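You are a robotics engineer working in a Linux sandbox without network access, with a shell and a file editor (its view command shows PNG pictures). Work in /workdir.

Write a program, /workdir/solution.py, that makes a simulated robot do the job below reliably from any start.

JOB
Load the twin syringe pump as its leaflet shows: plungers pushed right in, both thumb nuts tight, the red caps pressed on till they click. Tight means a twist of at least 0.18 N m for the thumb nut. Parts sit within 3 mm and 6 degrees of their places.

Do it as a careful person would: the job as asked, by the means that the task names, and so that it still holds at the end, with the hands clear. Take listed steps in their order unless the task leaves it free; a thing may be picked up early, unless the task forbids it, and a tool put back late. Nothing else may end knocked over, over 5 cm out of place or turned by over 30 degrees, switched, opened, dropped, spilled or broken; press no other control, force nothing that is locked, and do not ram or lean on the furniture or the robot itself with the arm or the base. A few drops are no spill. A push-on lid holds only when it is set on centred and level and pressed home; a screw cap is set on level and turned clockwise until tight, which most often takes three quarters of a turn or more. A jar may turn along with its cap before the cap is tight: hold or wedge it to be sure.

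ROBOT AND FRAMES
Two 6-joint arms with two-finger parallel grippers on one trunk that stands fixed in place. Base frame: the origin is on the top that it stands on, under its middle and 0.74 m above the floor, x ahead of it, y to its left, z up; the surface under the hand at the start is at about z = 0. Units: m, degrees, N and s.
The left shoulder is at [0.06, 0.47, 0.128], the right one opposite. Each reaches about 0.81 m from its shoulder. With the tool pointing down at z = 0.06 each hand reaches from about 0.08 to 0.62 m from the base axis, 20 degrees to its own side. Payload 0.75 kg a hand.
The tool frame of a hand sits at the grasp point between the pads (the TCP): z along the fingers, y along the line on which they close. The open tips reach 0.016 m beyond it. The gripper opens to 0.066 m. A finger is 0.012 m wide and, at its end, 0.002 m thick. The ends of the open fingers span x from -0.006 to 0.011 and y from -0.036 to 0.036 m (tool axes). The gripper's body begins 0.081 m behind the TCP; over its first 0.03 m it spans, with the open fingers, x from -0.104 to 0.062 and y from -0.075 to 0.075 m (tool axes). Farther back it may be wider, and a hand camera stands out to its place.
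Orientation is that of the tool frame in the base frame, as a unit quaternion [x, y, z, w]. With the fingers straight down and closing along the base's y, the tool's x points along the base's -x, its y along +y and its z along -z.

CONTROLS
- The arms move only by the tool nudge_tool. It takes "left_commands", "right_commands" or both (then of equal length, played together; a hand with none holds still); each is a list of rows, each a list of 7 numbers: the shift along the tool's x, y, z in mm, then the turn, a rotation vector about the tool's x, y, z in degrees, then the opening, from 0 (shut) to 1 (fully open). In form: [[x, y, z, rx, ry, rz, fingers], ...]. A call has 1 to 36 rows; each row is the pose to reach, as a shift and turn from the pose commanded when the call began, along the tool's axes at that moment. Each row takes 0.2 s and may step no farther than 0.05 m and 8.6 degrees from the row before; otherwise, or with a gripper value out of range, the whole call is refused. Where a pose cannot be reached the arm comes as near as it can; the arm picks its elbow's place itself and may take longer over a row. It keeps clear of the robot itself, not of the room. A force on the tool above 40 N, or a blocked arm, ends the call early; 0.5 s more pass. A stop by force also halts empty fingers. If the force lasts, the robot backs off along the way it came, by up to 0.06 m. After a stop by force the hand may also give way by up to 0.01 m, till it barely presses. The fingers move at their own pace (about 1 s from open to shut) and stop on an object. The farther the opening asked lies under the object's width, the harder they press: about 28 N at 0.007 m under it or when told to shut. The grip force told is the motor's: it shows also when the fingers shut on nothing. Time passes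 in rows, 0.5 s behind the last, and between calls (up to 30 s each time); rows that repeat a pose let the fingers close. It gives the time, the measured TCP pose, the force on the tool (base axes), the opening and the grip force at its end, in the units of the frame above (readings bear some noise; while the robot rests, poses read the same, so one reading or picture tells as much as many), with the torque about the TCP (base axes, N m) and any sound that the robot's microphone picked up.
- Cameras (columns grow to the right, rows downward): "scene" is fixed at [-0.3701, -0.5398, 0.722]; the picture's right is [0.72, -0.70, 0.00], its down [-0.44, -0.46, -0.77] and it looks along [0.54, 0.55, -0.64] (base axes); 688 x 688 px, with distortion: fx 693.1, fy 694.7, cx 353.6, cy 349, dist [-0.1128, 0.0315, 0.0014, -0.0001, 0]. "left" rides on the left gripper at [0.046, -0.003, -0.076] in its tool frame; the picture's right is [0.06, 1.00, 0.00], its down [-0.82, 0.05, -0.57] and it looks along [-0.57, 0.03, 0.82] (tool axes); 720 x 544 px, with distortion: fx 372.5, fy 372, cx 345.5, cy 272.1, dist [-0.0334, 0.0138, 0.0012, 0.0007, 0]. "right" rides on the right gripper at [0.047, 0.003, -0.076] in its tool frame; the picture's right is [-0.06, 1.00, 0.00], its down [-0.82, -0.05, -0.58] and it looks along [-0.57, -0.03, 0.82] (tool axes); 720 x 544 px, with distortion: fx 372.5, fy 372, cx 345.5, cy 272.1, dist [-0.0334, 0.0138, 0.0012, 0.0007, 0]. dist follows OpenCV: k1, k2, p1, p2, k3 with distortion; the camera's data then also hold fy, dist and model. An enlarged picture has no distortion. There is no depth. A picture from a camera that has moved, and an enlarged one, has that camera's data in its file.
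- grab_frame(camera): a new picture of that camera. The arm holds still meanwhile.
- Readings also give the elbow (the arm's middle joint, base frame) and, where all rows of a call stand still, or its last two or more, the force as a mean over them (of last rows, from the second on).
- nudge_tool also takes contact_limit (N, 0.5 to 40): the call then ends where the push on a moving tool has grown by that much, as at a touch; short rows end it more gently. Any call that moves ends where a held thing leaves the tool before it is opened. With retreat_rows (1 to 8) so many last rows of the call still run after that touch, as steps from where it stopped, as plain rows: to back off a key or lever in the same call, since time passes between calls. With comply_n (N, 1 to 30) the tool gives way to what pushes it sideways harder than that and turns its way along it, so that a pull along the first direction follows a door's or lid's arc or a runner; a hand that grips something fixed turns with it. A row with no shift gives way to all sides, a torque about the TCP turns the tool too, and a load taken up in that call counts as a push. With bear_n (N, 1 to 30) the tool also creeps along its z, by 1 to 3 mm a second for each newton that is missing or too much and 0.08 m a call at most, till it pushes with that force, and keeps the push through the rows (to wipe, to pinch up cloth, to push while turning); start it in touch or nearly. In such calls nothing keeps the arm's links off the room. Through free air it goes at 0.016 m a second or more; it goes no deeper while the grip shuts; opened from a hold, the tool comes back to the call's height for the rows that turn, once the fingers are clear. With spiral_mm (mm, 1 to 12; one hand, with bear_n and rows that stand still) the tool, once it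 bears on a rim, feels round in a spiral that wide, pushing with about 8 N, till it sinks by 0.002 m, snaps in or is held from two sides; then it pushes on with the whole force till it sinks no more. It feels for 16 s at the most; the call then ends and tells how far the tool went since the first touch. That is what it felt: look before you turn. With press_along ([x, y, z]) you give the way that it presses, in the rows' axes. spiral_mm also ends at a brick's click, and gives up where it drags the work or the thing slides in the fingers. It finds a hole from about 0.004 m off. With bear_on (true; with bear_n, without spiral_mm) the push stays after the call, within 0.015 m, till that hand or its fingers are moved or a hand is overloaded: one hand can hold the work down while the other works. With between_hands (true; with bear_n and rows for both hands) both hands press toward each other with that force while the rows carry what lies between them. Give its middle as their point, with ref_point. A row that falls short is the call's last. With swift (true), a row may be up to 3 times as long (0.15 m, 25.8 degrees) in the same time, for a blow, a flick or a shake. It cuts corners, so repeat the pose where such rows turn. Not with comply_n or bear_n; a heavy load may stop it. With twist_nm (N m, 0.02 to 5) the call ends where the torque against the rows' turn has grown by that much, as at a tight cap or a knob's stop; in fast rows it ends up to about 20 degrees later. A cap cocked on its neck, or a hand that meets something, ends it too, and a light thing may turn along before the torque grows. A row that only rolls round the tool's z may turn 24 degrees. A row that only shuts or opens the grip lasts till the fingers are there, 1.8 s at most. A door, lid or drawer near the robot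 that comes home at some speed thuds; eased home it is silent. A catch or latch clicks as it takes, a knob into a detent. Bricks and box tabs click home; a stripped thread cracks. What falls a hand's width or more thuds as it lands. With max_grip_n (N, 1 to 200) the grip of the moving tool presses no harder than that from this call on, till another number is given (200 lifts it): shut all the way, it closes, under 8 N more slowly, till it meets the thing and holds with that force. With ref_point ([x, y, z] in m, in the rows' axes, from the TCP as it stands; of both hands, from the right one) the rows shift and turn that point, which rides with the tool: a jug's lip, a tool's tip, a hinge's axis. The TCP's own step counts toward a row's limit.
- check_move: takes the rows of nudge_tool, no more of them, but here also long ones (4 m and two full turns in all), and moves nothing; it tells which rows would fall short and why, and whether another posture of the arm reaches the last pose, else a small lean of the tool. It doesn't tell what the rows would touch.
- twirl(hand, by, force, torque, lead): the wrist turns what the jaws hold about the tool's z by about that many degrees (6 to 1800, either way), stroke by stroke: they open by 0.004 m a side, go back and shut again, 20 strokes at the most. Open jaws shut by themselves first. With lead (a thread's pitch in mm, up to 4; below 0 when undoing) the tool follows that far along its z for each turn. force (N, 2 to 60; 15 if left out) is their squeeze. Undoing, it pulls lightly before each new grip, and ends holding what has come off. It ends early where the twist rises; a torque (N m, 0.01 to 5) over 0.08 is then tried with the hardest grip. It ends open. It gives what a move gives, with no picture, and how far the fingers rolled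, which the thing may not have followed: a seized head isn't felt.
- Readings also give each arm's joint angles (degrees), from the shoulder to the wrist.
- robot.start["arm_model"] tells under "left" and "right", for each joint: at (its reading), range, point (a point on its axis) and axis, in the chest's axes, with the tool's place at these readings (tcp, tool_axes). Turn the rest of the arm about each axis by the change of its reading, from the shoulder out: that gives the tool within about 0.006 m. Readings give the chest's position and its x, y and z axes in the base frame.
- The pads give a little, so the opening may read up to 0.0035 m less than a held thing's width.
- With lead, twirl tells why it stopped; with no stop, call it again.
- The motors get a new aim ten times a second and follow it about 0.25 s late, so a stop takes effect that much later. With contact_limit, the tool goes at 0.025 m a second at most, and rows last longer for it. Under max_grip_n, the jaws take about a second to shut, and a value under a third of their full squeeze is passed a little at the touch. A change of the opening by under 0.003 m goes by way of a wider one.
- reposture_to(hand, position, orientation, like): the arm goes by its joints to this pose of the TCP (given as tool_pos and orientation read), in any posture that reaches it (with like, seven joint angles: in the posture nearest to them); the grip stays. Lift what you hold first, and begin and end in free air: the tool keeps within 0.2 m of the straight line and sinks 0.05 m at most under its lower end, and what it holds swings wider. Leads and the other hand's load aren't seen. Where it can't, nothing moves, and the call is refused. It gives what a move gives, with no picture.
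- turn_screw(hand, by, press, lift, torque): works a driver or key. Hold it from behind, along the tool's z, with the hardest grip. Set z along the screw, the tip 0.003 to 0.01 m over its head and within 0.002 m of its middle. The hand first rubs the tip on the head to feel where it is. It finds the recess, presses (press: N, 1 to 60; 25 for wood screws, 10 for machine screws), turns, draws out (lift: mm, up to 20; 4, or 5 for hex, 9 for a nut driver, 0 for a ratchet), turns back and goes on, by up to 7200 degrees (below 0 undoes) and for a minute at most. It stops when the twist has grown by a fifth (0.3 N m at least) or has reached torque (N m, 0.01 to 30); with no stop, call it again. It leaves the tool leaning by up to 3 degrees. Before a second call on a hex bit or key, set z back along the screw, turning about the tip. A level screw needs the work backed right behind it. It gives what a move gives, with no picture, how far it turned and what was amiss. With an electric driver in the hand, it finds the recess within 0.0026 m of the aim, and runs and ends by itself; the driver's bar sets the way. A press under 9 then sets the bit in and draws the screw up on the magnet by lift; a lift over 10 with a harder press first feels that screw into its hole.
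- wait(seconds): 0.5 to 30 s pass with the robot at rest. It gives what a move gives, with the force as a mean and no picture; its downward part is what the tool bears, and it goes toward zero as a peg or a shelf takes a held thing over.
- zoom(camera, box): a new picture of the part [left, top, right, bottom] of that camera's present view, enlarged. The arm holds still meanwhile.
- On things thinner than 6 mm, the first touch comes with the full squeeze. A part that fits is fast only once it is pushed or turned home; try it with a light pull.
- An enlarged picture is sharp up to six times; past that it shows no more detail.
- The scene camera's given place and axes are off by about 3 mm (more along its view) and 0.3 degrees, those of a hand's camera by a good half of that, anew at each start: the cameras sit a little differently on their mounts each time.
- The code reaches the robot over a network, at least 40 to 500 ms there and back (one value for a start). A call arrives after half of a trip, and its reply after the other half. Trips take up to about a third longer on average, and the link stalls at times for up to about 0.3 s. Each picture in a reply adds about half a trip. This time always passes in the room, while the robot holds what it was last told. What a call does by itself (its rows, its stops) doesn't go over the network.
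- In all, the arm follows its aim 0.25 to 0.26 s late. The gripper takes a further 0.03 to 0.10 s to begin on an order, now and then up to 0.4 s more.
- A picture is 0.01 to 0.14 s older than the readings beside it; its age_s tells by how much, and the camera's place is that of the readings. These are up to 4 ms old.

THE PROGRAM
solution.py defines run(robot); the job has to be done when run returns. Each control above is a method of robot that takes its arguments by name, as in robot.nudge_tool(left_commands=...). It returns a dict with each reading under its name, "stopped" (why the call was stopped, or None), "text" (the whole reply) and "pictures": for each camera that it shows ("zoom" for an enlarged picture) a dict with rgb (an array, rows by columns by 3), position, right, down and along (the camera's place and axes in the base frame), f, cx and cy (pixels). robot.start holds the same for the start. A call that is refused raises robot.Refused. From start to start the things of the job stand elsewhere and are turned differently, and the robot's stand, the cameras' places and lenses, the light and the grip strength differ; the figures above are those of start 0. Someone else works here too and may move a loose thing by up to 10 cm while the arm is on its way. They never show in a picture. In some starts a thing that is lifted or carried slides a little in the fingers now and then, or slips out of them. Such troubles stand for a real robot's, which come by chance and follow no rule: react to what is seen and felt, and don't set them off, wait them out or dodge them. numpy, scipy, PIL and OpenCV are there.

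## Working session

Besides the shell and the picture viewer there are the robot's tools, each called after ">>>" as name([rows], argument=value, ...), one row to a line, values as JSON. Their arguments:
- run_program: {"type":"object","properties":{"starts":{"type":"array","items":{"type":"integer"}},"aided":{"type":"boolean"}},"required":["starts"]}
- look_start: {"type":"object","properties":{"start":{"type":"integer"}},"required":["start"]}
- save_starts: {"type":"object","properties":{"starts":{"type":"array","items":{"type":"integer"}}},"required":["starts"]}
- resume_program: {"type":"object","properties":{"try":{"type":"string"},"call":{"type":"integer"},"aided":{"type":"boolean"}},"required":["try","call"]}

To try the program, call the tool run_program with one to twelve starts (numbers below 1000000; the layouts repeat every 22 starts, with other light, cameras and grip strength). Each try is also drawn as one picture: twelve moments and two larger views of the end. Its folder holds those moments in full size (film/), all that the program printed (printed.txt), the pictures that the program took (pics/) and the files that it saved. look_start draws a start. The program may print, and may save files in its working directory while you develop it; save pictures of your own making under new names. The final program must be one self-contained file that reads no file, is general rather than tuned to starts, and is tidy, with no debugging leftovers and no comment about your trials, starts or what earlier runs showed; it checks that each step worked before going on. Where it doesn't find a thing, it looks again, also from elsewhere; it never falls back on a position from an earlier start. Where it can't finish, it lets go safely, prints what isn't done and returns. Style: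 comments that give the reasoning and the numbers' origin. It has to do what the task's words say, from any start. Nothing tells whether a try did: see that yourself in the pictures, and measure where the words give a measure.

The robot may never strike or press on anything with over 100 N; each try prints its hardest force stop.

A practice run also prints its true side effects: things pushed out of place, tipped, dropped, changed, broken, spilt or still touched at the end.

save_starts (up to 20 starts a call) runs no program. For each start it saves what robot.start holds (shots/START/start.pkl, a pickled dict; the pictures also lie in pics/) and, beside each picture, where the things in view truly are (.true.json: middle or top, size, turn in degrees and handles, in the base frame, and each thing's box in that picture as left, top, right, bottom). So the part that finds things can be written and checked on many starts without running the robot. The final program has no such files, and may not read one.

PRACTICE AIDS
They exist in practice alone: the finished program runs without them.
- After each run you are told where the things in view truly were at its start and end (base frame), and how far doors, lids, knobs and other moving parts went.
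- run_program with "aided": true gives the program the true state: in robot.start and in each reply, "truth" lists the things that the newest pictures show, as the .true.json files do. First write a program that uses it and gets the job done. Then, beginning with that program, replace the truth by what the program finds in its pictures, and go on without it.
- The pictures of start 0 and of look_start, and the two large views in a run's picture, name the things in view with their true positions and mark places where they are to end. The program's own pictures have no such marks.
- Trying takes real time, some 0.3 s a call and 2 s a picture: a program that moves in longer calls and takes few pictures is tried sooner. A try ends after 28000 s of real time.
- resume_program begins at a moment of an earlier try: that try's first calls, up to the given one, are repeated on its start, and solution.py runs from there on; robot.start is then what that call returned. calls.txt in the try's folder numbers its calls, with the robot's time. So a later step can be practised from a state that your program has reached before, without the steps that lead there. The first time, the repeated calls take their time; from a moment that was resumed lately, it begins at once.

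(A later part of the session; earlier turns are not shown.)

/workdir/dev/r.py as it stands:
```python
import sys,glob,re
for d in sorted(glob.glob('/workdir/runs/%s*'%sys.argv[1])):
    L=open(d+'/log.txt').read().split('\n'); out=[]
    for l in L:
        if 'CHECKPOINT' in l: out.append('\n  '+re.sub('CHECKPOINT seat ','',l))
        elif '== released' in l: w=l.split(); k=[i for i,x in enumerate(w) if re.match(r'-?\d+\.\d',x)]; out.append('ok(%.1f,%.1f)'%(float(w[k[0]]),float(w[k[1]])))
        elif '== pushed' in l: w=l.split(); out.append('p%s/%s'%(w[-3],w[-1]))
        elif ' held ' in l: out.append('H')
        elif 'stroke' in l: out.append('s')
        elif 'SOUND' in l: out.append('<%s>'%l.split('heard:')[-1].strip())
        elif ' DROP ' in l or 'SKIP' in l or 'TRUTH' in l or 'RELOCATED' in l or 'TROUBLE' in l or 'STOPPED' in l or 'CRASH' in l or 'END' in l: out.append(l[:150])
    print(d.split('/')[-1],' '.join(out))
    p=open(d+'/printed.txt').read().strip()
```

```bash
cd /workdir; cat src/55_find.py; cat dev/off.py; cat /tmp/t9.py /tmp/t10.py; ls runs/041_start51; ls runs/041_start51/ck | head -50
```

```text
# ----------------------------------------------------------------------------------------------
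# Finding: every way in which a thing could lie is scored by colour; edges then confirm the best.
# ----------------------------------------------------------------------------------------------

# The paints that colour alone tells apart, common ones first; the first three are grounds.
TELLING = ('mat', 'board', 'white', 'dark', 'blue', 'red', 'orange', 'green')
SHADES = {'bright': 'white', 'seal': 'white', 'knurled': 'dark'}
LABELS = np.array([TELLING.index(name) if name in TELLING else -1 for name in map(SHADES.get, PAINTS, PAINTS)])


def tint(rgb):
    """Brightness and two colour ratios, as logarithms; the 0.04 keeps the grain of dark parts down."""
    red, green, blue = np.moveaxis(np.log(np.asarray(rgb, np.float32) + 0.04), -1, 0)
    return np.stack([(red + green + blue) / 3, red - green, blue - green], -1)


def paint_labels(picture):
    """The likeliest telling paint of each pixel, the mat being the measure of the light."""
    seen, paints = tint(cv2.blur(picture.rgb, (3, 3)) / 255), tint([PAINTS[name] for name in TELLING])
    mat = (np.abs(seen - paints[0]) < [0.7, 0.11, 0.11]).all(2) & (picture.hidden == 0)
    if mat.mean() > 0.02:
        seen += paints[0] - np.median(seen[mat], 0)
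    # Vivid paints vary more in their ratios than grey ones.
    vivid = 0.07 + 0.2 * np.hypot(*paints[:, 1:].T)
    misfits = [(((seen - paint) / np.float32([0.4, v, v])) ** 2).sum(2) + 3 * np.log(v)
               for paint, v in zip(paints, vivid)]
    labels = np.argmin(misfits, 0)
    # Greys go by brightness alone: against the mat the board is at +0.2, and dark things at -0.25 or less.
    greys = np.array([3, 1, 2])[np.digitize(seen[..., 0] - paints[0, 0], [-0.08, 0.4])]
    return np.where(picture.hidden > 0, -1, np.where(np.isin(labels, [1, 2, 3]), greys, labels))


def swatch(shape, rest):
    """Sample points of a lying shape: within each telling paint, on its underside, and on a ring round it."""
    rng = np.random.default_rng(0)
    cell = np.abs(apply(rest, shape.corners)[:, :2]).max() / 50
    above = Picture(dict(rgb=np.zeros((160, 160, 3)), f=5 / cell, cx=80, cy=80, position=5 * Z,
                         right=X, down=-Y, along=-Z))
    pixels = np.indices((160, 160))[::-1].reshape(2, -1).T
    depth, paint, _ = cast(above, [(shape.solids, inv(above.given) @ rest)], pixels)
    top = np.maximum(5 - depth, 0).reshape(160, 160)
    points = np.c_[(pixels - 80) * [cell, -cell], np.maximum(top.ravel() - 3 * MM, 0)]
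    label = np.where(np.isfinite(depth), LABELS[paint], -1)
    inside = {k: rng.choice(points[label == k], 32) for k in np.unique(label[label >= 0])}
    below = apply(inv(rest), -5 * Z)
    rays = apply(inv(rest), np.concatenate(list(inside.values()))) - below
    reach = np.min([solid.pierce(below, rays)[0] for solid in shape.solids], 0)
    feet = apply(rest, below + rays * np.minimum(reach, 1)[:, None])
    margin = min(int(3 * MM / cell) + 3, 20)
    near, far = (cv2.dilate(top, cv2.getStructuringElement(cv2.MORPH_ELLIPSE, (2 * m + 1,) * 2)).ravel()
                 for m in (margin, margin + 2))
    return inside, feet, rng.choice(np.c_[points[:, :2], far][(far > 0) & (near == 0)], 32)


def laid_out(places, points):
    """Points of a lying shape at each of many places (x, y, z, yaw in rad)."""
    x, y, z, yaw = places.T[..., None].astype(np.float32)
    u, v, w = points.T.astype(np.float32)
    return np.stack([x + np.cos(yaw) * u - np.sin(yaw) * v, y + np.sin(yaw) * u + np.cos(yaw) * v, z + w], -1)


class Finder:
    """Looks for things in one picture."""

    def __init__(self, world, picture, eye):
        self.world, self.picture, self.eye = world, picture, eye
        self.labels = paint_labels(picture)

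    def evidence(self, label):
        """Where the picture shows a paint that no known thing accounts for."""
        shown = self.labels == label
        for thing in self.world.known():
            same = [solid for solid in thing.shape.solids
                    if LABELS[PAINT_INDEX[solid.paint]] == label or thing.shape is LEAFLET]
            shown &= self.picture.silhouette(same, inv(self.eye.pose()) @ thing.pose()) == 0
        return shown

    def sampler(self, mask, blur):
        """A function that reads the mask, blurred by so many metres of the table, at points."""
        view, scale = inv(self.eye.pose()).astype(np.float32), self.picture.f / (1.2 * self.eye.pose()[2, 3])
        width = int(3 * blur * scale) | 3
        image = np.pad(cv2.blur(mask.astype(np.float32), (width, width)), 1)

        def read(points):
            u = np.clip(self.picture.project(apply(view, points)) + 1.5, 0, self.picture.size + 1).astype(int)
            return image[u[..., 1], u[..., 0]]
        return read

    def guesses(self, shape, rest, floor):
        """The best few (score, pose) of a shape that rests in this way on whatever is under it."""
        rng = np.random.default_rng(0)
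        inside, feet, ring = swatch(shape, rest)
        size = np.ptp(apply(rest, shape.corners)[:, :2], axis=0)
        step = np.clip(size.min() / 4, 0.004, 0.016)
        turn = min(2 * step / size.max(), 0.5)
        masks = [self.evidence(k) for k in inside] + [np.isin(self.labels, [k for k in range(3) if k not in inside])]
        if TELLING.index('white') in inside and rest is not shape.rests[0]:  # aslant, it is less lit and looks grey
            masks[0] |= self.evidence(TELLING.index('board'))

        def score(places, blur, every=1):
            *paints, ground = [self.sampler(mask, blur) for mask in masks]
            lift = (floor(laid_out(places, feet[::every])) - feet[::every, 2]).max(1)
            places[:, 2] = 0 if shape in FIXTURES else np.maximum(lift, 0)
            shares = [read(laid_out(places, points[::every])).mean(1) for read, points in zip(paints, inside.values())]
            # Seen aslant, the thing itself may hide a point of the ring or its foot, but not both.
            around = np.maximum(*[ground(laid_out(places, ring[::every] * [1, 1, up])) for up in (0, 1)]).mean(1)
            # One picture leaves the height open, and lying high on something is the less likely.
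            return np.prod(shares, 0) ** (1 / len(shares)) * (0.3 + 0.7 * around) * np.maximum(1 - 4 * places[:, 2], 0)

        # A first sieve: the centre of the shape's rarest paint has to fall near pixels of that paint.
        centre = inside[max(inside)].mean(0)
        grid = np.mgrid[tuple(slice(*ends, step) for ends in TABLE.T)].reshape(2, -1).T
        grid = grid[grid[:, 1] > self.world.mat_end]
        grid = np.c_[grid, centre[2] + floor(grid) * (shape not in FIXTURES)]
        eye = self.eye.pose()[:3, 3]
        grid = grid[np.linalg.norm(grid - eye, axis=1) < 2 * eye[2]]  # farther off, the view is too flat
        promise = self.sampler(masks[-2], max(inside[max(inside)].std(0).max(), step))(grid)
        promise *= 0.1 + self.sampler(masks[-1], size.max() / 1.5)(grid)
        grid = grid[np.argsort(-promise)[:min((promise > 0.002).sum(), 1500)]]
        if not len(grid):
            return []
        yaws = np.arange(0, 2 * np.pi, turn)
        places = np.c_[np.repeat(grid, len(yaws), 0), np.tile(yaws, len(grid))]
        places[:, :2] = laid_out(places, -centre[None])[:, 0, :2]
        places = places[np.argsort(-score(places, step / 2.5, 4))[:2000]]
        for share, count in ((0.4, 24), (0.2, 10), (0.1, 6), (0, 6)):
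            scores, kept = score(places, max(share * step, 1.5 * MM)), []
            order = np.argsort(-scores)
            while len(order) and len(kept) < count:
                kept.append(order[0])
                away = places[order] - places[order[0]]
                order = order[np.hypot(*away[:, :2].T) + np.abs(np.sin(away[:, 3] / 2)) * size.max()
                              > max(3 * step, size.max() / 4)]
            if share:
                places = np.repeat(places[kept], 80, 0)
                places += share * rng.standard_normal(places.shape) * [step, step, 0, turn]
        return [(scores[k], shift(places[k, :3]) @ spin(Z, np.degrees(places[k, 3])) @ rest) for k in kept]

    def tipped(self, shape, pose, floor):
        """The pose into which a part tips where it lies over an edge, kept on its line of sight."""
        for _ in range(4):
            middle, (rise, *tilt) = apply(pose, shape.middle), slump(shape, pose, floor, 0.2)
            sight = middle - self.eye.pose()[:3, 3]
            pose = shift(middle + sight * rise / sight[2]) @ from_twist(np.r_[0, 0, 0, tilt, 0]) @ shift(-middle) @ pose
        return pose

    def likely(self, shape, rests, floor, each):
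        """So many guesses for each rest, the best first. An unusual rest has to show clearly better."""
        guesses = [(score - 0.1 * (rest is not shape.rests[0]), pose) for rest in rests
                   for score, pose in self.guesses(shape, rest, floor)[:each]
                   if all(np.linalg.norm(apply(pose, shape.middle) - decoy) > 0.015 for decoy in self.world.decoys)]
        guesses.sort(key=lambda guess: -guess[0])
        return [guess for guess in guesses if guess[0] > max(0.2, 0.6 * guesses[0][0])]

    def find(self, thing, hints=()):
        """Gives a lost thing the pose that this picture bears out best, if any does.

        `hints` are poses that compete with those which the colours suggest.
        """
        shape, floor = thing.shape, Room(self.world).floor()
        guesses = self.likely(shape, shape.rests, floor, 6)[:6]
        # The pump and the board stand level, the leaflet as nearly as it is known; parts may lie on an edge.
        sink, rock = {PUMP: (.2, .05), BOARD: (.2, .05), LEAFLET: (1.5, .5)}.get(shape, (6, 5))
        doubt = spread([60, 60, sink], [rock, rock, 15])
        best, likeliest = None, max(guesses[0][0] if guesses else 0, 0.35)
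        for colour, pose in guesses[:4] if shape not in FIXTURES else ():
            tipped = self.tipped(shape, pose, floor)
            if apart(pose, tipped)[1] > 6:
                guesses.append((colour - 0.05, tipped))
        if self.eye.parent:  # only a hand's camera is near enough to tell a slant, and slants are rare
            guesses += [(0.7 * colour, pose) for colour, pose in self.likely(shape, shape.wedges, floor, 3)[:10]]
        for colour, pose in guesses + [(likeliest, hint) for hint in hints]:
            own = adjoint(frame(pose[:3, :3].T, shape.middle))
            thing.put(pose, own @ doubt @ own.T)
            fit, gain = self.world.fit(self.picture, self.eye, [thing], self.world.known())
            fit.refine([0])
            merit = fit.net(0) * (1 + 2 * colour)
            say('   guess', thing.name, 'colour %.2f support %.2f/%d' % (colour, fit.support[0], fit.count[0]), thing.middle() * 1e3, '%.0f' % heading(pose[:3, 0]), 'up', pose[2, :3] * 57.3)
            # Clutter can pass for a thing by its colours or by its edges, but hardly by both.
            credible = fit.support[0] > max(0.55, 1 - colour) and fit.count[0] > 8
            if credible and (best is None or merit > best[0]):
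                best = merit, pose, own @ doubt @ own.T, fit, gain
        thing.lose()
        if best:
            thing.put(*best[1:3])
            self.world.adopt(*best[3:], self.eye, [thing])
            if shape not in FIXTURES:
                self.world.ground(thing)
        return thing.found
import glob,os
os.environ['OMP_NUM_THREADS']='1'
for f in sorted(glob.glob('/workdir/src/[0-9]*.py'))+['/workdir/dev/tail.py','/workdir/dev/x1.py']: exec(compile(open(f).read(),f,'exec'))
say=print
class NoRobot: start=None; Refused=Exception
def ck(run,n): return load(glob.glob(f'/workdir/runs/{run}*/ck/{n}.pkl')[0],Spy(NoRobot()))
def replay(job,run,n):
    d=pickle.load(open(glob.glob(f'/workdir/runs/{run}*/v/{n:04d}.pkl')[0],'rb')); w=job.world
    p=Picture(dict(d['shot'],rgb=cv2.imdecode(d['jpg'],1)[...,::-1]))
    if d['eye']=='scene': return p,w.scene
    arm=w.left if d['eye']=='left' else w.right
    arm.read=p.given@inv(arm.mount); arm.opening=d['opening']; arm.note_picture(p); p.hide(finger_solids(arm.opening),inv(arm.eye.local),int(p.f/70))
    return p,arm.eye
def omatch(w,p,eye,things):
    DEV['fits']=[]; seen=_match(w,p,eye,things)
    print('look',eye.name,' | '.join(' '.join('%s %.2f/%d' % (n[:5], f.support[i], f.count[i]) for i, n in enumerate(names)) for f, names in DEV['fits'])); return seen
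def where(t): print('   ->',t.name,t.found and (t.middle()*1e3,'z',t.pose()[:3,2]*57.3,'y',t.pose()[:3,1]*57.3))
exec(open('/workdir/dev/off.py').read())
np.set_printoptions(precision=1, suppress=True)
job=ck('041_start51',703); w=job.world
part=job.troubled; where(part); 
for t in w.known(): print(t.name,t.middle()*1e3)
print('leaflet',w.things[2].pose()[:3,3]*1e3,heading(w.things[2].pose()[:3,0]))
room=Room(w,part)
for gape in (WIDE,TIGHT):
    hs=holds(w,room,NUT,part.pose(),len(NUT.grips),gape,FROM_ABOVE); print(gape,[(h.arm.name,h.grip,round(h.cost,1)) for h in hs])
for arm in w.arms:
    tools=(part.pose()@NUT.twins[:,None]@NUT.grips).reshape(-1,4,4)
    c=strain(arm,tools); ok=np.isfinite(c)
    sp=np.min([room.clearance(arm,shift(o)@tools[ok],.032) for o in FROM_ABOVE],0)
    for k in np.argsort(-sp)[:6]:
        T=tools[ok][k]; print(arm.name,'spare %.1f'%(sp[k]*1e3),'strain %.1f'%c[ok][k],'x',T[:3,0],'z',T[:3,2], [round(room.clearance(arm,shift(o)@T[None],.032)[0]*1e3,1) for o in FROM_ABOVE])
job=ck('041_start51',475); w=job.world
part=job.choose(SEATS[4]); room=Room(w,part)
for h in holds(w,room,PLUNGER,part.pose(),PLUNGER.seating,WIDE,FROM_ABOVE):
    T=part.pose()@h.twin@PLUNGER.grips[h.grip]
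    print(h.arm.name,h.grip,'%.1f'%h.cost,'spare',[round(room.clearance(h.arm,(shift(Y*d*MM)@T)[None],h.opening)[0]*1e3,1) for d in (-4,-2,0,2,4)],T[:3,2],T[:3,0])
print((inv(w.board.pose())@part.pose())[:3,3]*1e3)
exec(open('/workdir/dev/off.py').read())
np.set_printoptions(precision=1, suppress=True)
# finger to own thumb pad, closed
pad=PLUNGER.solids[0]; pts=probes([pad],.001)
for y in (16,17,18,20):
    out=[]
    for lean in (-10,0,10,20,30):
        T=pinch((0,y,0),9,(90,),(lean,))[0]
        out.append(min(s.distance(apply(inv(T),pts)).min() for s in finger_solids(.0125))*1e3)
    print(y,np.array(out))
job=ck('041_start51',703); w=job.world
part=job.troubled; room=Room(w,part)
def best(shape,pose,grips,width):
    r=-1
    tools=(pose@shape.twins[:,None]@grips).reshape(-1,4,4)
    for arm in w.arms:
        ok=np.isfinite(strain(arm,tools))
        if ok.any(): r=max(r,room.clearance(arm,tools[ok],width+TIGHT).max())
    return r*1e3
fine=np.r_[NUT.grips,pinch((0,0,10),2.5,(0,),(-37,-22,-8,8,22,37))]
for name,g in (('now',NUT.grips),('fine',fine)):
    print(name)
    for y in (-.02,.02,.055,.09,.13,.17,.21,.25):
        print(y,np.array([best(NUT,shift([x,y,0]),g,.026) for x in (.255,.265,.275,.29,.305,.32,.06,.08,.095)]))
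calls.txt
ck
film.png
joints.pkl
log.txt
printed.txt
replies.txt
solution.py
v
132.pkl
200.pkl
248.pkl
47.pkl
475.pkl
493.pkl
517.pkl
574.pkl
591.pkl
649.pkl
693.pkl
703.pkl
712.pkl
721.pkl
730.pkl
739.pkl
91.pkl
start
```

```bash
cd /workdir; cat src/40_arm.py; cat dev/tail.py dev/x1.py dev/x3.py dev/sub.py
```

```text
# ----------------------------------------------------------------------------------------------
# The arms.
# ----------------------------------------------------------------------------------------------

# Links in m, from the robot's arm model: the upper arm runs 0.3 up and 0.06 ahead to the elbow.
UPPER_ARM, CRANK, FOREARM, HAND = np.hypot(.06, .3), np.degrees(np.arctan2(.06, .3)), 0.3, 0.2
# The joints' ranges less a few degrees. Near 0 the wrist's pitch is singular, so it stays above 15.
LOWEST, HIGHEST = np.array([-170, -98, 30, -170, 15, -168]), np.array([170, 66, 168, 170, 120, 168])
FULL_OPENING = 0.066
# N m a degree with which each joint's motor pulls toward its aim.
STIFFNESS = np.array([0.75, 4.6, 4.0, 1.35, 0.65, 0.2])
# What the joints' true angles differ from their readings by: a part that stays for the whole start
# (degrees, then m of the shoulder's place), and a part that changes with the posture.
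LASTING = np.r_[1.2, 1.2, 1.2, 2.5, 2.5, 2.5, 3 * MM, 3 * MM, 2 * MM]
PASSING = np.r_[.3, .3, .3, .7, .7, .7, 1.5 * MM, 1.5 * MM, 1.5 * MM]


class Trouble(Exception):
    """A step did not go as meant; the text says what was seen or felt."""


class Arm:
    """One arm: its kinematics, its errors in the filter, and moves that allow for its friction.

    Joint angles are six, in degrees, each positive about its own axis.
    """

    found = True

    def __init__(self, robot, belief, name):
        self.robot, self.belief, self.name = robot, belief, name
        self.shoulder = np.array([0.06, 0.47 if name == 'left' else -0.47, 0.128])
        self.slot, self.errors = belief.enrol(self, 18), np.zeros(18)
        belief.reset(self.slot, np.diag(np.r_[LASTING, PASSING] ** 2))
        self.sounds = []
        self.note(robot.start)
        self.aim, self.looked_at = self.angles, self.angles
        self.play = np.zeros(6)
        self.fingers = min(self.opening / FULL_OPENING, 1)
        self.load = self.width = self.source = None  # the part held, its width there, and where it lay
        self.eye = Body(belief, name)
        self.mount, self.pictures = inv(self.read) @ Picture(robot.start['pictures'][name]).given, 0
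        self.eye.put(self.pose() @ self.mount, spread(1.8, 0.25), self)

    def forward(self, q):
        elbow = shift(self.shoulder) @ spin(Z, q[0]) @ spin(Y, q[1]) @ shift([.06, 0, .3])
        wrist = elbow @ spin(Y, q[2]) @ shift(FOREARM * Z)
        return wrist @ spin(Z, q[3]) @ spin(Y, q[4]) @ spin(Z, q[5]) @ shift(HAND * Z)

    def inverse(self, poses):
        """Joint angles for one pose or many, elbow up; beyond reach the elbow is left straight."""
        wrist = poses[..., :3, 3] - HAND * poses[..., :3, 2] - self.shoulder
        out, up = np.hypot(wrist[..., 0], wrist[..., 1]), wrist[..., 2]
        bend = np.arccos(np.clip((out ** 2 + up ** 2 - UPPER_ARM ** 2 - FOREARM ** 2)
                                 / (2 * UPPER_ARM * FOREARM), -1, 1))
        yaw = np.arctan2(wrist[..., 1], wrist[..., 0])
        lean = np.arctan2(out, up) - np.arctan2(FOREARM * np.sin(bend), UPPER_ARM + FOREARM * np.cos(bend))
        forearm = Rotation.from_euler('ZY', np.stack([yaw, lean + bend], -1)).as_matrix()
        W = np.swapaxes(forearm, -1, -2) @ poses[..., :3, :3]
        q = [yaw, lean, bend, np.arctan2(W[..., 1, 2], W[..., 0, 2]), np.arccos(np.clip(W[..., 2, 2], -1, 1)),
             np.arctan2(W[..., 2, 1], -W[..., 2, 0])]
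        return np.degrees(np.stack(q, -1)) + [0, -CRANK, CRANK, 0, 0, 0]

    def note(self, reply):
        self.reply = reply
        turn = Rotation.from_quat(reply[self.name + '_orientation']).as_matrix()
        self.read = frame(turn, reply[self.name + '_tool_pos'])
        self.angles = self.inverse(self.read)
        self.opening = reply[self.name + '_opening']
        self.force = np.array(reply[self.name + '_force'])
        for line in reply['text'].splitlines():
            if line.startswith('heard:'):
                self.sounds += re.findall('snap|pop', line)

    def pose(self, angles=None):
        """Where the tool truly is at these readings, as far as is known."""
        error = self.errors[:9] + self.errors[9:]
        return shift(error[6:]) @ self.forward((self.angles if angles is None else angles) + error[:6])

    def angles_for(self, poses):
        """The readings at which the tool truly is at these poses."""
        error = self.errors[:9] + self.errors[9:]
        return self.inverse(shift(-error[6:]) @ poses) - error[:6]

    def reaches(self, poses):
        q = self.angles_for(poses)
        return np.all((q > LOWEST) & (q < HIGHEST), -1)

    def forearms(self, poses):
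        """Points along the forearm for each of these tool poses."""
        yaw, lean = np.radians(self.angles_for(poses)[:, :2] + [0, CRANK]).T
        elbow = self.shoulder + UPPER_ARM * np.c_[np.sin(lean) * np.cos(yaw), np.sin(lean) * np.sin(yaw), np.cos(lean)]
        return np.linspace(elbow, poses[:, :3, 3] - HAND * poses[:, :3, 2], 7, axis=1)

    def slope(self):
        own = np.kron(np.eye(2), self.pose()[:3, :3].T) @ np.c_[self.jacobian(np.zeros(3)), np.eye(6, 3)]
        slope = np.zeros((6, len(self.belief.covariance)))
        slope[:, self.slot] = np.tile(own, 2)
        return slope

    def correct(self, change):
        self.errors = self.errors + change

    def note_picture(self, picture):
        """Takes the readings from a picture's camera pose, and loosens the filter for the way since
        the last: the posture's share of the error is forgotten over about 60 degrees of travel."""
        # The camera's pose is given more finely than the tool's; where it sits is averaged over pictures.
        self.pictures += 1
        self.mount = between(self.mount, inv(self.read) @ picture.given, 1 / self.pictures)
        self.angles = self.inverse(picture.given @ inv(self.mount))
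        kept = np.exp(-(np.linalg.norm(self.angles - self.looked_at) + 0.5) / 60)
        passing, covariance = slice(self.slot.start + 9, self.slot.stop), self.belief.covariance
        covariance[passing] *= kept
        covariance[:, passing] *= kept
        covariance[passing, passing] += np.diag(PASSING ** 2) * (1 - kept ** 2)
        self.errors[9:] *= kept
        self.looked_at = self.angles

    def friction(self):
        """How far (degrees) each joint trails its aim: half the gap between going up and going down.

        The shoulder's grows with the weight that it bears, and so with the wrist's reach.
        """
        pose = self.pose()
        reach = np.hypot(*(pose[:3, 3] - HAND * pose[:3, 2] - self.shoulder)[:2])
        return np.array([0.33, max(1.5 * reach, 0.4), 0.45, 0.1, 0.1, 0.33])

    def send(self, aims, **options):
        """Sends joint aims as rows. Gives why the robot stopped them, or None."""
        aims = list(aims)
        while aims:
            start = self.forward(self.aim)
            # A row's turn counts from the call's start, so a call has to end short of half a turn.
            turned = np.cumsum([apart(self.forward(a), self.forward(b))[1] for a, b in zip([self.aim] + aims, aims)])
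            count = min((turned < 165).sum(), 36)
            batch, aims = aims[:count], aims[count:]
            steps = [step_between(start, self.forward(aim)) for aim in batch]
            rows = [[*map(float, np.r_[s[:3] / MM, np.degrees(s[3:]), self.fingers])] for s in steps]
            self.note(self.robot.nudge_tool(**{self.name + '_commands': rows}, **options))
            # A row that falls short ends the call as well, and the robot then aims at what it has reached.
            stopped = self.reply['stopped'] or ''.join(re.findall('out of reach.*', self.reply['text']))
            if stopped:
                self.aim, self.play = self.angles, np.zeros(6)
                return stopped
            self.aim = batch[-1]
        return None

    def follow(self, path):
        """Moves through these readings. A joint that turns back is first led across its friction."""
        band, play, passed, aim, aims = 0.85 * self.friction(), self.play, self.angles, self.aim, []
        for angles in path:
            step = np.where(np.abs(angles - passed) > 0.03, angles - passed, 0)
            led = np.where(step > 0, np.maximum(play, band), np.where(step < 0, np.minimum(play, -band), play))
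            aim, play, passed = aim + step + led - play, led, passed + step
            aims.append(aim)
        stopped = self.send(aims + aims[-1:] * (len(aims) > 2))
        if not stopped:
            short = np.abs(path[-1] - path[0]).max() < 4
            self.play = np.clip(play + short * (passed - self.angles), -1.5 * band, 1.5 * band)
        return stopped

    def travel(self, path):
        stopped = self.follow(path)
        if stopped:
            raise Trouble(f'the {self.name} arm was stopped on its way: {stopped}')

    def line(self, pose, pace=10 * MM):
        """Readings along the straight line from here to a pose, a row (0.2 s) apart."""
        here = self.pose()
        distance, turn = apart(here, pose)
        rows = int(max(distance / pace, turn / 3)) + 1
        return self.angles_for(np.array([between(here, pose, (k + 1) / rows) for k in range(rows)]))

    def jacobian(self, point):
        """How a point of the tool shifts, and the tool turns (base axes), for a degree of each joint."""
        here = self.pose() @ shift(point)
        steps = [step_between(here, self.pose(self.angles + 0.01 * j) @ shift(point)) for j in np.eye(6)]
        return np.kron(np.eye(2), here[:3, :3]) @ np.transpose(steps) / 0.01

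    def miss(self, pose, point, free):
        """The shift (base axes) that a point of the tool lacks; along `free` it counts a fifth."""
        miss = apply(pose, point) - apply(self.pose(), point)
        return miss - 0.8 * free * (miss @ free)

    def trim(self, pose, point, free):
        """A small correction. The big joints stick and then jump, so the wrist does what it can."""
        here = self.pose()
        lacking = np.r_[apply(pose, point) - apply(here, point), here[:3, :3] @ step_between(here, pose)[3:]]
        weights = np.eye(6) / np.radians(1)
        weights[:3, :3] = (np.eye(3) - 0.8 * np.outer(free, free)) / (0.3 * MM)
        slope = weights @ self.jacobian(point)
        reluctance = np.diag(1 / np.array([.15, .1, .15, 1, 1, 1]) ** 2)
        step = np.linalg.solve(slope.T @ slope + reluctance, slope.T @ weights @ lacking)
        before, change = self.angles, step + self.lead(step, 0.7) - self.play
        stopped = self.send(np.linspace(self.aim, self.aim + change, 6)[1:])
        if stopped:
            raise Trouble(f'the {self.name} arm was stopped: {stopped}')
        band = 1.3 * self.friction()
        self.play = np.clip(self.play + change - (self.angles - before), -band, band)

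    def lead(self, step, share):
        """The lead over their friction that the joints need for this step; a slight one asks less."""
        band = share * self.friction()
        full = np.where(step > 0, np.maximum(self.play, band), np.minimum(self.play, -band))
        return self.play + np.minimum(np.abs(step) / 0.08, 1) * (full - self.play)

    def settle(self, pose, within=1 * MM, point=np.zeros(3), free=np.zeros(3), tries=7):
        """Goes straight to a pose in free air, then corrects till a point of the tool is there.

        Each move scatters by about 1 mm, so the corrections go on till one happens to end well.
        """
        slack = self.aim - self.angles - self.play
        for _ in range(tries):
            distance, turn = apart(self.pose() @ shift(point), pose @ shift(point))
            if np.linalg.norm(self.miss(pose, point, free)) < within and turn < 0.6 + 0.4 * within / MM:
                break
            if distance > 3.5 * MM or turn > 1:
                self.travel(self.line(pose))
            else:
                self.trim(pose, point, free)
            if self.borne(-Z, point, slack + self.play) > 8:  # it stands on something: this is as low as it gets
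                say('   settle stands on something', self.miss(pose, point, free) * 1e3, self.force)
                self.relieve(slack)
                break

    def give(self, point):
        """The degrees by which each joint yields to a newton, or a newton metre, at a point of the tool."""
        return np.degrees(self.jacobian(point).T) / STIFFNESS[:, None]

    def borne(self, way, point, free_lag):
        """The force (N) that holds a point of the tool up along `way`.

        The reported force is mostly the big joints' friction (up to 20 N upward), so the load is
        reckoned from how much more the joints lag behind their aims than they do in free air.
        """
        # What each joint tells is blurred by its friction, by a seat's side forces (2 N, 0.1 N m) and
        # by the scatter of each call's aim, which is large in the joints of a stretched arm.
        give, scatter = self.give(point), np.linalg.inv(self.jacobian(np.zeros(3)))
        blur = (np.diag(0.5 * self.friction() + 0.1) ** 2 + give * np.repeat([2, 0.1], 3) ** 2 @ give.T
                + scatter @ spread(0.7, 0.3) @ scatter.T)
        bend = give[:, :3] @ way
        weights = np.linalg.solve(blur, bend)
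        return max(weights @ (self.aim - self.angles - free_lag) / (weights @ bend), self.force[2] - 20)

    def relieve(self, slack):
        self.send(np.linspace(self.aim, self.angles + slack, 4)[1:])
        self.play = np.zeros(6)

    def push(self, goal, way, force, point):
        """Moves along `way` to the pose `goal`, or till a point of the tool is held up with so many
        newtons, and then takes the load off."""
        def at(short):
            return self.angles_for(shift(-way * short) @ goal)

        def distance():
            return (apply(goal, point) - apply(self.pose(), point)) @ way
        left = aimed = distance()
        slack, lead = self.aim - self.angles - self.play, self.lead(at(left - 3 * MM) - at(left), 0.85)
        borne, heard, begun = 0, len(self.sounds), left
        while left > 0.5 * MM and borne < force and aimed > -0.03 and 'snap' not in self.sounds[heard:]:
            # Strides grow once the mouth of a seat is passed, and shrink with the load (about 1 N a mm).
            aimed -= min(np.clip(0.6 * (begun - left), 3 * MM, 9 * MM), left + 0.5 * MM, (force + 1 - borne) * 0.8 * MM)
            # The soft wrist is led by what the load bends it.
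            aim = at(aimed) + slack + lead + 0.8 * max(borne, 0) * (self.give(point)[:, :3] @ way) * [0, 0, 0, 1, 1, 1]
            if self.send(np.linspace(self.aim, aim, 5)[1:]):
                return
            left, borne = distance(), self.borne(way, point, slack + lead)
            say('   push left %.1f borne %.1f' % (left * 1e3, borne), (apply(self.pose(), point) - apply(goal, point) + way * left) * 1e3, step_between(goal, self.pose())[3:] * 57.3, 'F', self.force)
        self.play = lead
        if borne > 2 and 'snap' not in self.sounds[heard:]:  # a pull of 1 N would undo a snap
            self.relieve(slack)

    def roll(self, degrees):
        """Turns the last joint alone; gives the torque (N m) that it then bears, friction included."""
        stopped = self.send(np.linspace(self.aim, self.aim + np.eye(6)[5] * degrees, int(abs(degrees) / 20) + 2)[1:])
        # Pads that slip round a tight nut count as a loss of the held thing; the torque tells the rest.
        if stopped and 'left the tool' not in stopped:
            raise Trouble(f'the {self.name} wrist was stopped: {stopped}')
        self.play[5] = np.sign(degrees) * self.friction()[5]
        return -self.forward(self.angles)[:3, 2] @ self.reply[self.name + '_ft_torque']

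    def holding(self):
        """Whether the fingers stand as wide as the load; their pads give by up to 3.5 mm."""
        return -0.006 < self.opening - self.width < 0.004

    def grip(self, opening, squeeze=200):
        self.fingers = float(np.clip(opening / FULL_OPENING, 0, 1))
        return self.send([self.aim] * 2, max_grip_n=squeeze)

# ======================================================================= DEV TAIL
import sys, os, time, pickle
sys.path.insert(0, '/workdir/dev')
np.set_printoptions(precision=1, suppress=True, linewidth=170)
DEV = dict(calls=0, pic=0, t0=time.time(), fit=None, quiet=False)
def say(*a):
    with open('log.txt', 'a') as o: print('[%d]' % DEV['calls'], *a, file=o)
def heading(v): return np.degrees(np.arctan2(v[1], v[0]))
World.left=property(lambda s:s.arms[0]); World.right=property(lambda s:s.arms[1])
class Spy:
    def __init__(s, robot): s._r = robot; s.start = robot.start; s.Refused = robot.Refused
    def __getattr__(s, n):
        f = getattr(s._r, n)
        def g(**k):
            r = f(**k); DEV['calls'] += 1; DEV['last'] = r
            with open('replies.txt', 'a') as o: o.write('--- %d %s %s\n%s\n' % (DEV['calls'], n, {a: b for a, b in k.items() if 'commands' not in a}, r['text']))
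            if r.get('stopped'): say('STOPPED', n, r['stopped'])
            for l in r['text'].split('\n'):
                if 'sound' in l or 'heard' in l: say('SOUND', l)
            return r
        return g
def draw(fit, gap=3):
    pic = fit.picture; im = pic.rgb.copy(); im[pic.hidden > 0] = im[pic.hidden > 0] // 4 * 3 + np.uint8([20, 0, 20])
    try:
        e = Edges(pic, fit.placed(), list(range(len(fit.things))), gap); u, _ = fit.linearise(e)
        for p, s in zip(u, e.signed): cv2.circle(im, tuple(np.round(p).astype(int)), 0, (255, 0, 255) if s else (0, 255, 255), 1)
    except Exception as x: pass
    return im
U6 = np.r_[1e3, 1e3, 1e3, 57.3, 57.3, 57.3]
_fit, _match, _picture = World.fit, World.match, World.picture
def fit_(s, *a, **k):
    r = _fit(s, *a, **k); DEV['fit'] = r[0]; DEV['fits'].append((r[0], [t.name for t in a[2]])); return r
def picture_(s, eye, *a, **k):
    p = _picture(s, eye, *a, **k); os.makedirs('v', exist_ok=True)
    DEV['shot'] = DEV['last']['pictures']['zoom']
    return p
def match_(s, picture, eye, things, *a, **k):
    DEV['fits'] = []; t = time.time(); b = {x: inv(eye.pose()) @ x.pose() for x in s.known()}; e0 = eye.pose()
    seen = _match(s, picture, eye, things, *a, **k)
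    txt = ' | '.join(' '.join('%s %.2f/%d' % (n[:5], f.support[i], f.count[i]) for i, n in enumerate(names)) for f, names in DEV['fits'])
    say('look', eye.name, txt, 'cam', step_between(e0, eye.pose()) * U6, '%.1fs' % (time.time() - t))
    if DEV['fits']: cv2.imwrite('v/%04d.jpg' % DEV['calls'], draw(DEV['fit'])[..., ::-1], [cv2.IMWRITE_JPEG_QUALITY, 92])
    with open('v/%04d.pkl' % DEV['calls'], 'wb') as o:
        sh = {k: v for k, v in DEV['shot'].items() if k != 'rgb'}
        pickle.dump(dict(shot=sh, jpg=cv2.imencode('.jpg', picture.rgb[..., ::-1], [cv2.IMWRITE_JPEG_QUALITY, 97, cv2.IMWRITE_JPEG_SAMPLING_FACTOR, cv2.IMWRITE_JPEG_SAMPLING_FACTOR_444])[1], eye=eye.name, cam=eye.pose(), mount=eye.local,
            opening=eye.parent.opening if eye.parent else None, angles=eye.parent.angles if eye.parent else None,
            things=[(x.name, inv(eye.pose()) @ x.pose(), b.get(x), x in seen, x.parent.name if x.parent else None) for x in s.known()]), o)
    return seen
DEV['fits'] = []
World.fit, World.match, World.picture = fit_, match_, picture_
SHAPES = {k: v for k, v in globals().items() if isinstance(v, Shape)}
CLASSES = {k: v for k, v in globals().items() if isinstance(v, type) and v.__module__ == Shape.__module__}
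def save(job, tag):
    class P(pickle.Pickler):
        def persistent_id(s, o):
            if isinstance(o, Spy): return 'robot'
            if o is job.setbacks: return 'setbacks'
            if isinstance(o, Shape): return [k for k, v in SHAPES.items() if v is o][0]
            if isinstance(o, type) and CLASSES.get(o.__name__) is o: return 'class ' + o.__name__
    os.makedirs('ck', exist_ok=True)
    w = job.world
    for a in w.arms: a.reply = {k: v for k, v in a.reply.items() if k != 'pictures'}
    with open('ck/%d.pkl' % DEV['calls'], 'wb') as o: P(o).dump((job, {k: v for k, v in w.robot.start.items()} if not os.path.exists('ck/start') else None))
    if not os.path.exists('ck/start'): open('ck/start', 'w').write(str(DEV['calls']))
    say('CHECKPOINT', tag)
def load(path, robot):
    class U(pickle.Unpickler):
        def persistent_load(s, k): return robot if k == 'robot' else (Trouble, robot.Refused, ValueError) if k == 'setbacks' else CLASSES[k[6:]] if k.startswith('class ') else SHAPES[k]
    d = os.path.dirname(path)
    robot.start = U(open(d + '/' + open(d + '/start').read() + '.pkl', 'rb')).load()[1]
    DEV['calls'] = int(os.path.basename(path)[:-4])
    job = U(open(path, 'rb')).load()[0]
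    for o, d in [(job, dict(troubled=None, troubles=collections.Counter(), surveyed=True, setbacks=(Trouble, robot.Refused, ValueError))), (job.world, dict(decoys=[], mat_end=job.world.pump.middle()[1] - .62))] + [(a, dict(width=None, source=None)) for a in job.world.arms]:
        for k, v in d.items():
            if not hasattr(o, k): setattr(o, k, v)
    return job
def truth_init(w, tr):
    def put(shape, T, d): [t for t in w.things if t.shape is shape and not t.found][0].put(T, d)
    bs = [np.array(t['centre']) for t in tr if t['name'] == 'syringe barrel']
    for t in tr:
        c = np.array(t['centre']); n = t['name']
        if n == 'syringe pump': put(PUMP, shift(c * [1, 1, 0] + [0, 0, .007]), spread([1, 1, .1], [.05, .05, .3]))
        if n == 'syringe barrel': put(BARREL, shift(c - [0, .0495, 0]), spread([1, 1, 1], [1, .1, 1]))
        if n == 'plunger': put(PLUNGER, shift(c - [0, .0625, 0]), spread([1, 1, 1], [1, .1, 1]))
        if n == 'tip cap': put(CAP, shift(c - [0, .011, 0]), spread([1, 1, 1], [1, .1, 1]))
        if n == 'thumb nut': put(NUT, shift(c - [0, 0, .007]), spread(1, [1 + t['tilt'], 1 + t['tilt'], .1]))
        if n == 'clamp bar': put(BAR, frame(rot(Z, t['yaw'] + 90), c - [0, 0, .0045]), spread(1, 1 + t['tilt']))
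        if n == 'pusher yoke': put(YOKE, frame(rot(Z, t['yaw'] + 90), c) @ shift([0, -.007, -.0175]), spread(1, 1 + t['tilt']))
    put(BOARD, shift(np.mean(bs, 0) * [1, 1, 0] + [.055, -.091, 0]), spread([2, 2, .1], [.05, .05, 1.5]))

_send=Arm.send
def send_(s,aims,**k):
    aims=list(aims); b=(s.aim,s.angles); r=_send(s,aims,**k)
    w=np.r_[s.reply[s.name+'_force'],s.reply[s.name+'_ft_torque']]
    with open('joints.pkl','ab') as o: pickle.dump(dict(call=DEV['calls'],arm=s.name,aim0=b[0],q0=b[1],aims=np.array(aims),q=s.angles,tau=-np.degrees(s.jacobian(np.zeros(3)).T@w),load=s.load and s.load.name,stop=r,tag=DEV.get('tag')),o)
    return r
Arm.send=send_
def status(job,thing,tag=''):
    T=inv(job.world.pump.pose())@thing.pose(); say('  ==',tag,thing.name,T[:3,3]*1e3,'y',T[:3,1]*57.3,'z',T[:3,2]*57.3)
def S(*p): return shift(np.array(p)*MM)
def begin(robot):
    job=Job(Spy(robot)); job.survey(); return job
def snap(job,eye,points,closest):
    job.world.match(job.world.picture(eye,points,closest),eye,[])
_run=run; _step=Job.step
CAP_TROUBLES=12
def step_(s):
    if sum(s.troubles.values())>=CAP_TROUBLES: raise Trouble('dev cap')
    (save if s.surveyed else lambda *a:0)(s,'seat %d %s'%(len(s.done),SEATS[len(s.done)].shape.name)); _step(s)
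Job.step=step_
def run(robot):
    try: _run(Spy(robot))
    except Exception:
        import traceback; say('CRASH',traceback.format_exc()); raise
    say('END')
_survey=Job.survey
def survey_(s):
    _survey(s); s.surveyed=True; save(s,'seat 0 barrel')
Job.survey=survey_
def sub(f,a,b):
    f='/workdir/'+f
    s=open(f).read(); assert s.count(a)==1,(f,a,s.count(a)); open(f,'w').write(s.replace(a,b))
```

```bash
cd /workdir/dev; time python /tmp/t10.py; cd ..; cat runs/041_start51/printed.txt | tail -30; python dev/r.py 041 | head -80
```

```text
16 [ 3.4  1.6  0.3 -0.9 -1.9]
17 [ 4.4  2.5  0.8 -0.4 -1.5]
18 [ 5.4  3.3  1.6  0.2 -1.1]
20 [ 7.4  5.2  3.2  1.4 -0.1]
now
-0.02 [ 6.6  6.6  6.3  6.6  4.9 -1.3  2.   2.3  5.6]
0.02 [ 2.2  3.  -1.5 -1.3 -4.1 -2.6 -6.3 -3.3 -8.8]
0.055 [ 2.1  3.  -5.5 -3.1 -7.2 -8.1  5.1  1.8  2. ]
0.09 [  2.1   3.   -5.5  -1.2  -7.2 -10.1   6.6   6.6   5.1]
0.13 [ 2.   3.  -5.5 -1.  -7.2 -9.7  6.6  6.6  6.6]
0.17 [ 5.3  3.  -5.5  2.1 -6.1 -9.4  6.6  6.6  6.6]
0.21 [ 5.8  3.   3.   5.9 -1.1 -5.8  6.6  6.6  6.6]
0.25 [ 6.   6.   6.   6.6  2.9 -1.3  6.6  6.6  6.6]
fine
-0.02 [7.9 7.9 7.9 7.9 7.7 0.3 2.  5.6 7.9]
0.02 [ 2.2  3.   4.5 -0.8 -2.6 -2.6 -6.3 -3.3 -1.9]
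0.055 [ 2.1  3.   2.1 -3.1 -7.2 -8.1  5.9  2.   2. ]
0.09 [ 2.1  3.   2.1 -1.2 -7.2 -8.7  8.   8.   6.8]
0.13 [ 2.   3.   3.5 -1.  -3.3 -4.2  8.   8.   8. ]
0.17 [ 5.3  3.   2.7  2.1 -0.1 -6.2  8.   8.   8. ]
0.21 [ 5.8  4.6  6.3  5.9  0.6 -2.1  8.   8.   8. ]
0.25 [7.4 7.4 6.3 7.2 5.6 0.4 8.  8.  8. ]
trying again: the picture does not show the thumb nut as expected
trying again: the fingers do not get round the plunger
trying again: the fingers do not get round the plunger
trying again: the fingers do not get round the plunger
trying again: no hand can take the thumb nut as it lies
trying again: no hand can take the thumb nut as it lies
trying again: no hand can take the thumb nut as it lies
trying again: no hand can take the thumb nut as it lies
trying again: no hand can take the thumb nut as it lies
trying again: no hand can take the thumb nut as it lies
giving up: no hand can take the thumb nut as it lies
not done: thumb nut
not done: cap
not done: cap
041_start24 
  [35] 0 barrel H p-0.1/0.8 ok(0.5,0.3) 
  [73] 1 barrel H p0.2/0.6 ok(0.5,0.2) 
  [113] 2 clamp bar H H p-0.0/0.7 ok(1.0,0.6) 
  [177] 3 thumb nut H H p-2.0/0.7 s s s s s s s s ok(-6.5,0.3) 
  [384] 4 plunger H p29.5/1.3 p-0.6/1.9 ok(-0.2,1.6) 
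  [432] 5 plunger H p30.8/1.1 p-0.0/1.0 ok(0.1,1.3) 
  [489] 6 yoke H p1.5/0.7 ok(0.3,0.3) 
  [530] 7 thumb nut H p-0.8/0.5 s s s s s s s s s s ok(-5.8,0.4) 
  [740] 8 cap H H <snap> ok(-0.7,1.7) 
  [803] 9 cap H H <snap> ok(-0.9,1.4) [862] END
041_start26 
  [31] 0 barrel H p-0.3/0.7 ok(-0.8,0.6) 
  [73] 1 barrel H p0.1/0.6 ok(-0.1,0.6) 
  [113] 2 clamp bar H H p0.2/0.7 ok(1.1,0.4) 
  [192] 3 thumb nut H H p-1.0/0.2 s s s s s s s s ok(-6.2,0.4) 
  [394] 4 plunger H p29.8/1.7 p-1.3/2.5 ok(-0.8,1.9) 
  [449] 5 plunger [466] TROUBLE the fingers do not get round the plunger  
  [466] 5 plunger H p28.2/0.7 p-0.3/0.9 ok(-0.2,1.0) 
  [522] 6 yoke H [535] TROUBLE the yoke sits in the hand so that it cannot go to its place  
  [535] 6 yoke H p1.2/0.6 ok(0.1,0.9) 
  [591] 7 thumb nut H p-0.6/0.6 s s s s s s s s ok(-5.0,0.5) 
  [755] 8 cap H H <snap> ok(-0.3,1.6) 
  [817] 9 cap H H <snap> ok(-0.7,1.3) [875] END
041_start27 
  [37] 0 barrel H p-1.0/0.3 ok(-1.4,0.2) 
  [72] 1 barrel H p-0.7/0.9 ok(-1.4,0.9) 
  [103] 2 clamp bar H H p0.3/0.7 ok(0.9,0.6) 
  [177] 3 thumb nut H H p-1.6/0.4 s s s s s s s s ok(-6.4,0.3) 
  [393] 4 plunger H p29.3/1.4 p-0.9/0.6 ok(-0.2,0.7) 
  [468] 5 plunger H p27.0/1.5 p0.4/0.7 ok(0.7,1.2) 
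  [529] 6 yoke H H p1.2/0.4 ok(0.3,0.5) 
  [600] 7 thumb nut H H p-1.0/0.2 s s s s s s s s ok(-5.6,0.4) 
  [786] 8 cap H <snap> ok(-0.4,1.6) 
  [823] 9 cap H <snap> ok(-1.5,1.7) [861] END
041_start44 
  [28] 0 barrel H p-0.2/0.7 ok(-0.3,0.5) 
  [69] 1 barrel H p0.1/0.0 ok(-0.4,0.2) 
  [109] 2 clamp bar H H p7.6/2.3 p8.0/3.5 p0.1/0.4 ok(1.3,0.6) 
  [209] 3 thumb nut H H p-1.7/0.5 s s s s s s s s ok(-6.1,0.3) 
  [415] 4 plunger H p28.2/1.1 p-0.6/0.9 ok(-0.4,0.9) 
  [465] 5 plunger H p26.4/0.7 p-0.7/0.5 ok(-0.1,0.2) 
  [522] 6 yoke [538] TROUBLE the fingers have not closed on the yoke  
  [538] 6 yoke H H p1.7/0.5 ok(0.6,0.4) 
  [614] 7 thumb nut H p-0.1/0.4 s s s s s s s s s ok(-5.3,0.5) 
  [781] 8 cap H H <snap> ok(-0.5,1.7) 
  [840] 9 cap H H <snap> ok(-0.5,1.7) [907] END
041_start45 
  [24] 0 barrel H p-0.4/0.9 ok(0.1,0.5) 
  [79] 1 barrel H p0.1/0.7 ok(0.3,0.3) 
  [122] 2 clamp bar H H p0.1/0.2 ok(1.0,0.3) 
  [207] 3 thumb nut H H p-1.1/0.3 s s s s s s s s ok(-6.0,0.2) 
  [418] 4 plunger H p28.0/0.7 p0.1/1.2 ok(0.4,1.1) 
  [477] 5 plunger H p29.4/0.8 p0.1/1.0 ok(0.5,0.8) 
  [527] 6 yoke H p3.4/1.0 p1.1/1.1 ok(-0.1,0.8) 
  [593] 7 thumb nut H p-1.0/0.8 s s s s s s s s ok(-5.4,0.5) 
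  [755] 8 cap H H <snap> ok(-0.8,1.4) 
  [811] 9 cap H H <snap> ok(-1.0,1.1) [878] END
041_start48 
  [31] 0 barrel H p-0.1/0.6 ok(0.1,0.2) 
  [71] 1 barrel H p0.3/0.4 ok(0.9,0.0) 
  [114] 2 clamp bar H H p0.4/0.8 ok(1.5,0.6) 
  [180] 3 thumb nut H H p-1.6/0.4 s s s s s s s s ok(-6.6,0.4) 
  [383] 4 plunger H p29.0/1.6 p-0.1/0.5 ok(0.8,0.2) 
  [432] 5 plunger H p30.0/0.8 p-0.5/1.3 ok(0.2,1.3) 
  [482] 6 yoke H p2.3/0.3 ok(0.0,0.6) 
  [517] 7 thumb nut H p-0.2/0.2 s s s s s s s s ok(-5.2,0.6) 
  [672] 8 cap H H <snap> ok(-0.7,2.0) 
  [723] 9 cap H H <snap> ok(-0.7,1.7) [787] END
041_start51 
  [47] 0 barrel H p-0.2/0.8 ok(0.2,0.5) 
  [91] 1 barrel H p0.5/0.7 ok(1.0,0.3) 
  [132] 2 clamp bar H H p0.4/0.6 ok(0.9,0.6) 
  [200] 3 thumb nut H [248] TROUBLE the picture does not show the thumb nut as expected  
  [248] 3 thumb nut H H p-1.8/0.7 s s s s s s s s ok(-6.7,0.4) 
  [475] 4 plunger [493] TROUBLE the fingers do not get round the plunger  
  [493] 4 plunger [517] TROUBLE the fingers do not get round the plunger  
  [517] 4 plunger H p29.4/1.2 p-0.1/0.8 ok(-0.0,1.0) 
  [574] 5 plunger [591] TROUBLE the fingers do not get round the plunger  
  [591] 5 plunger H p29.0/0.2 p-0.1/1.2 ok(0.1,1.3) 
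real	0m24.982s
user	0m24.212s
sys	0m0.644s
```

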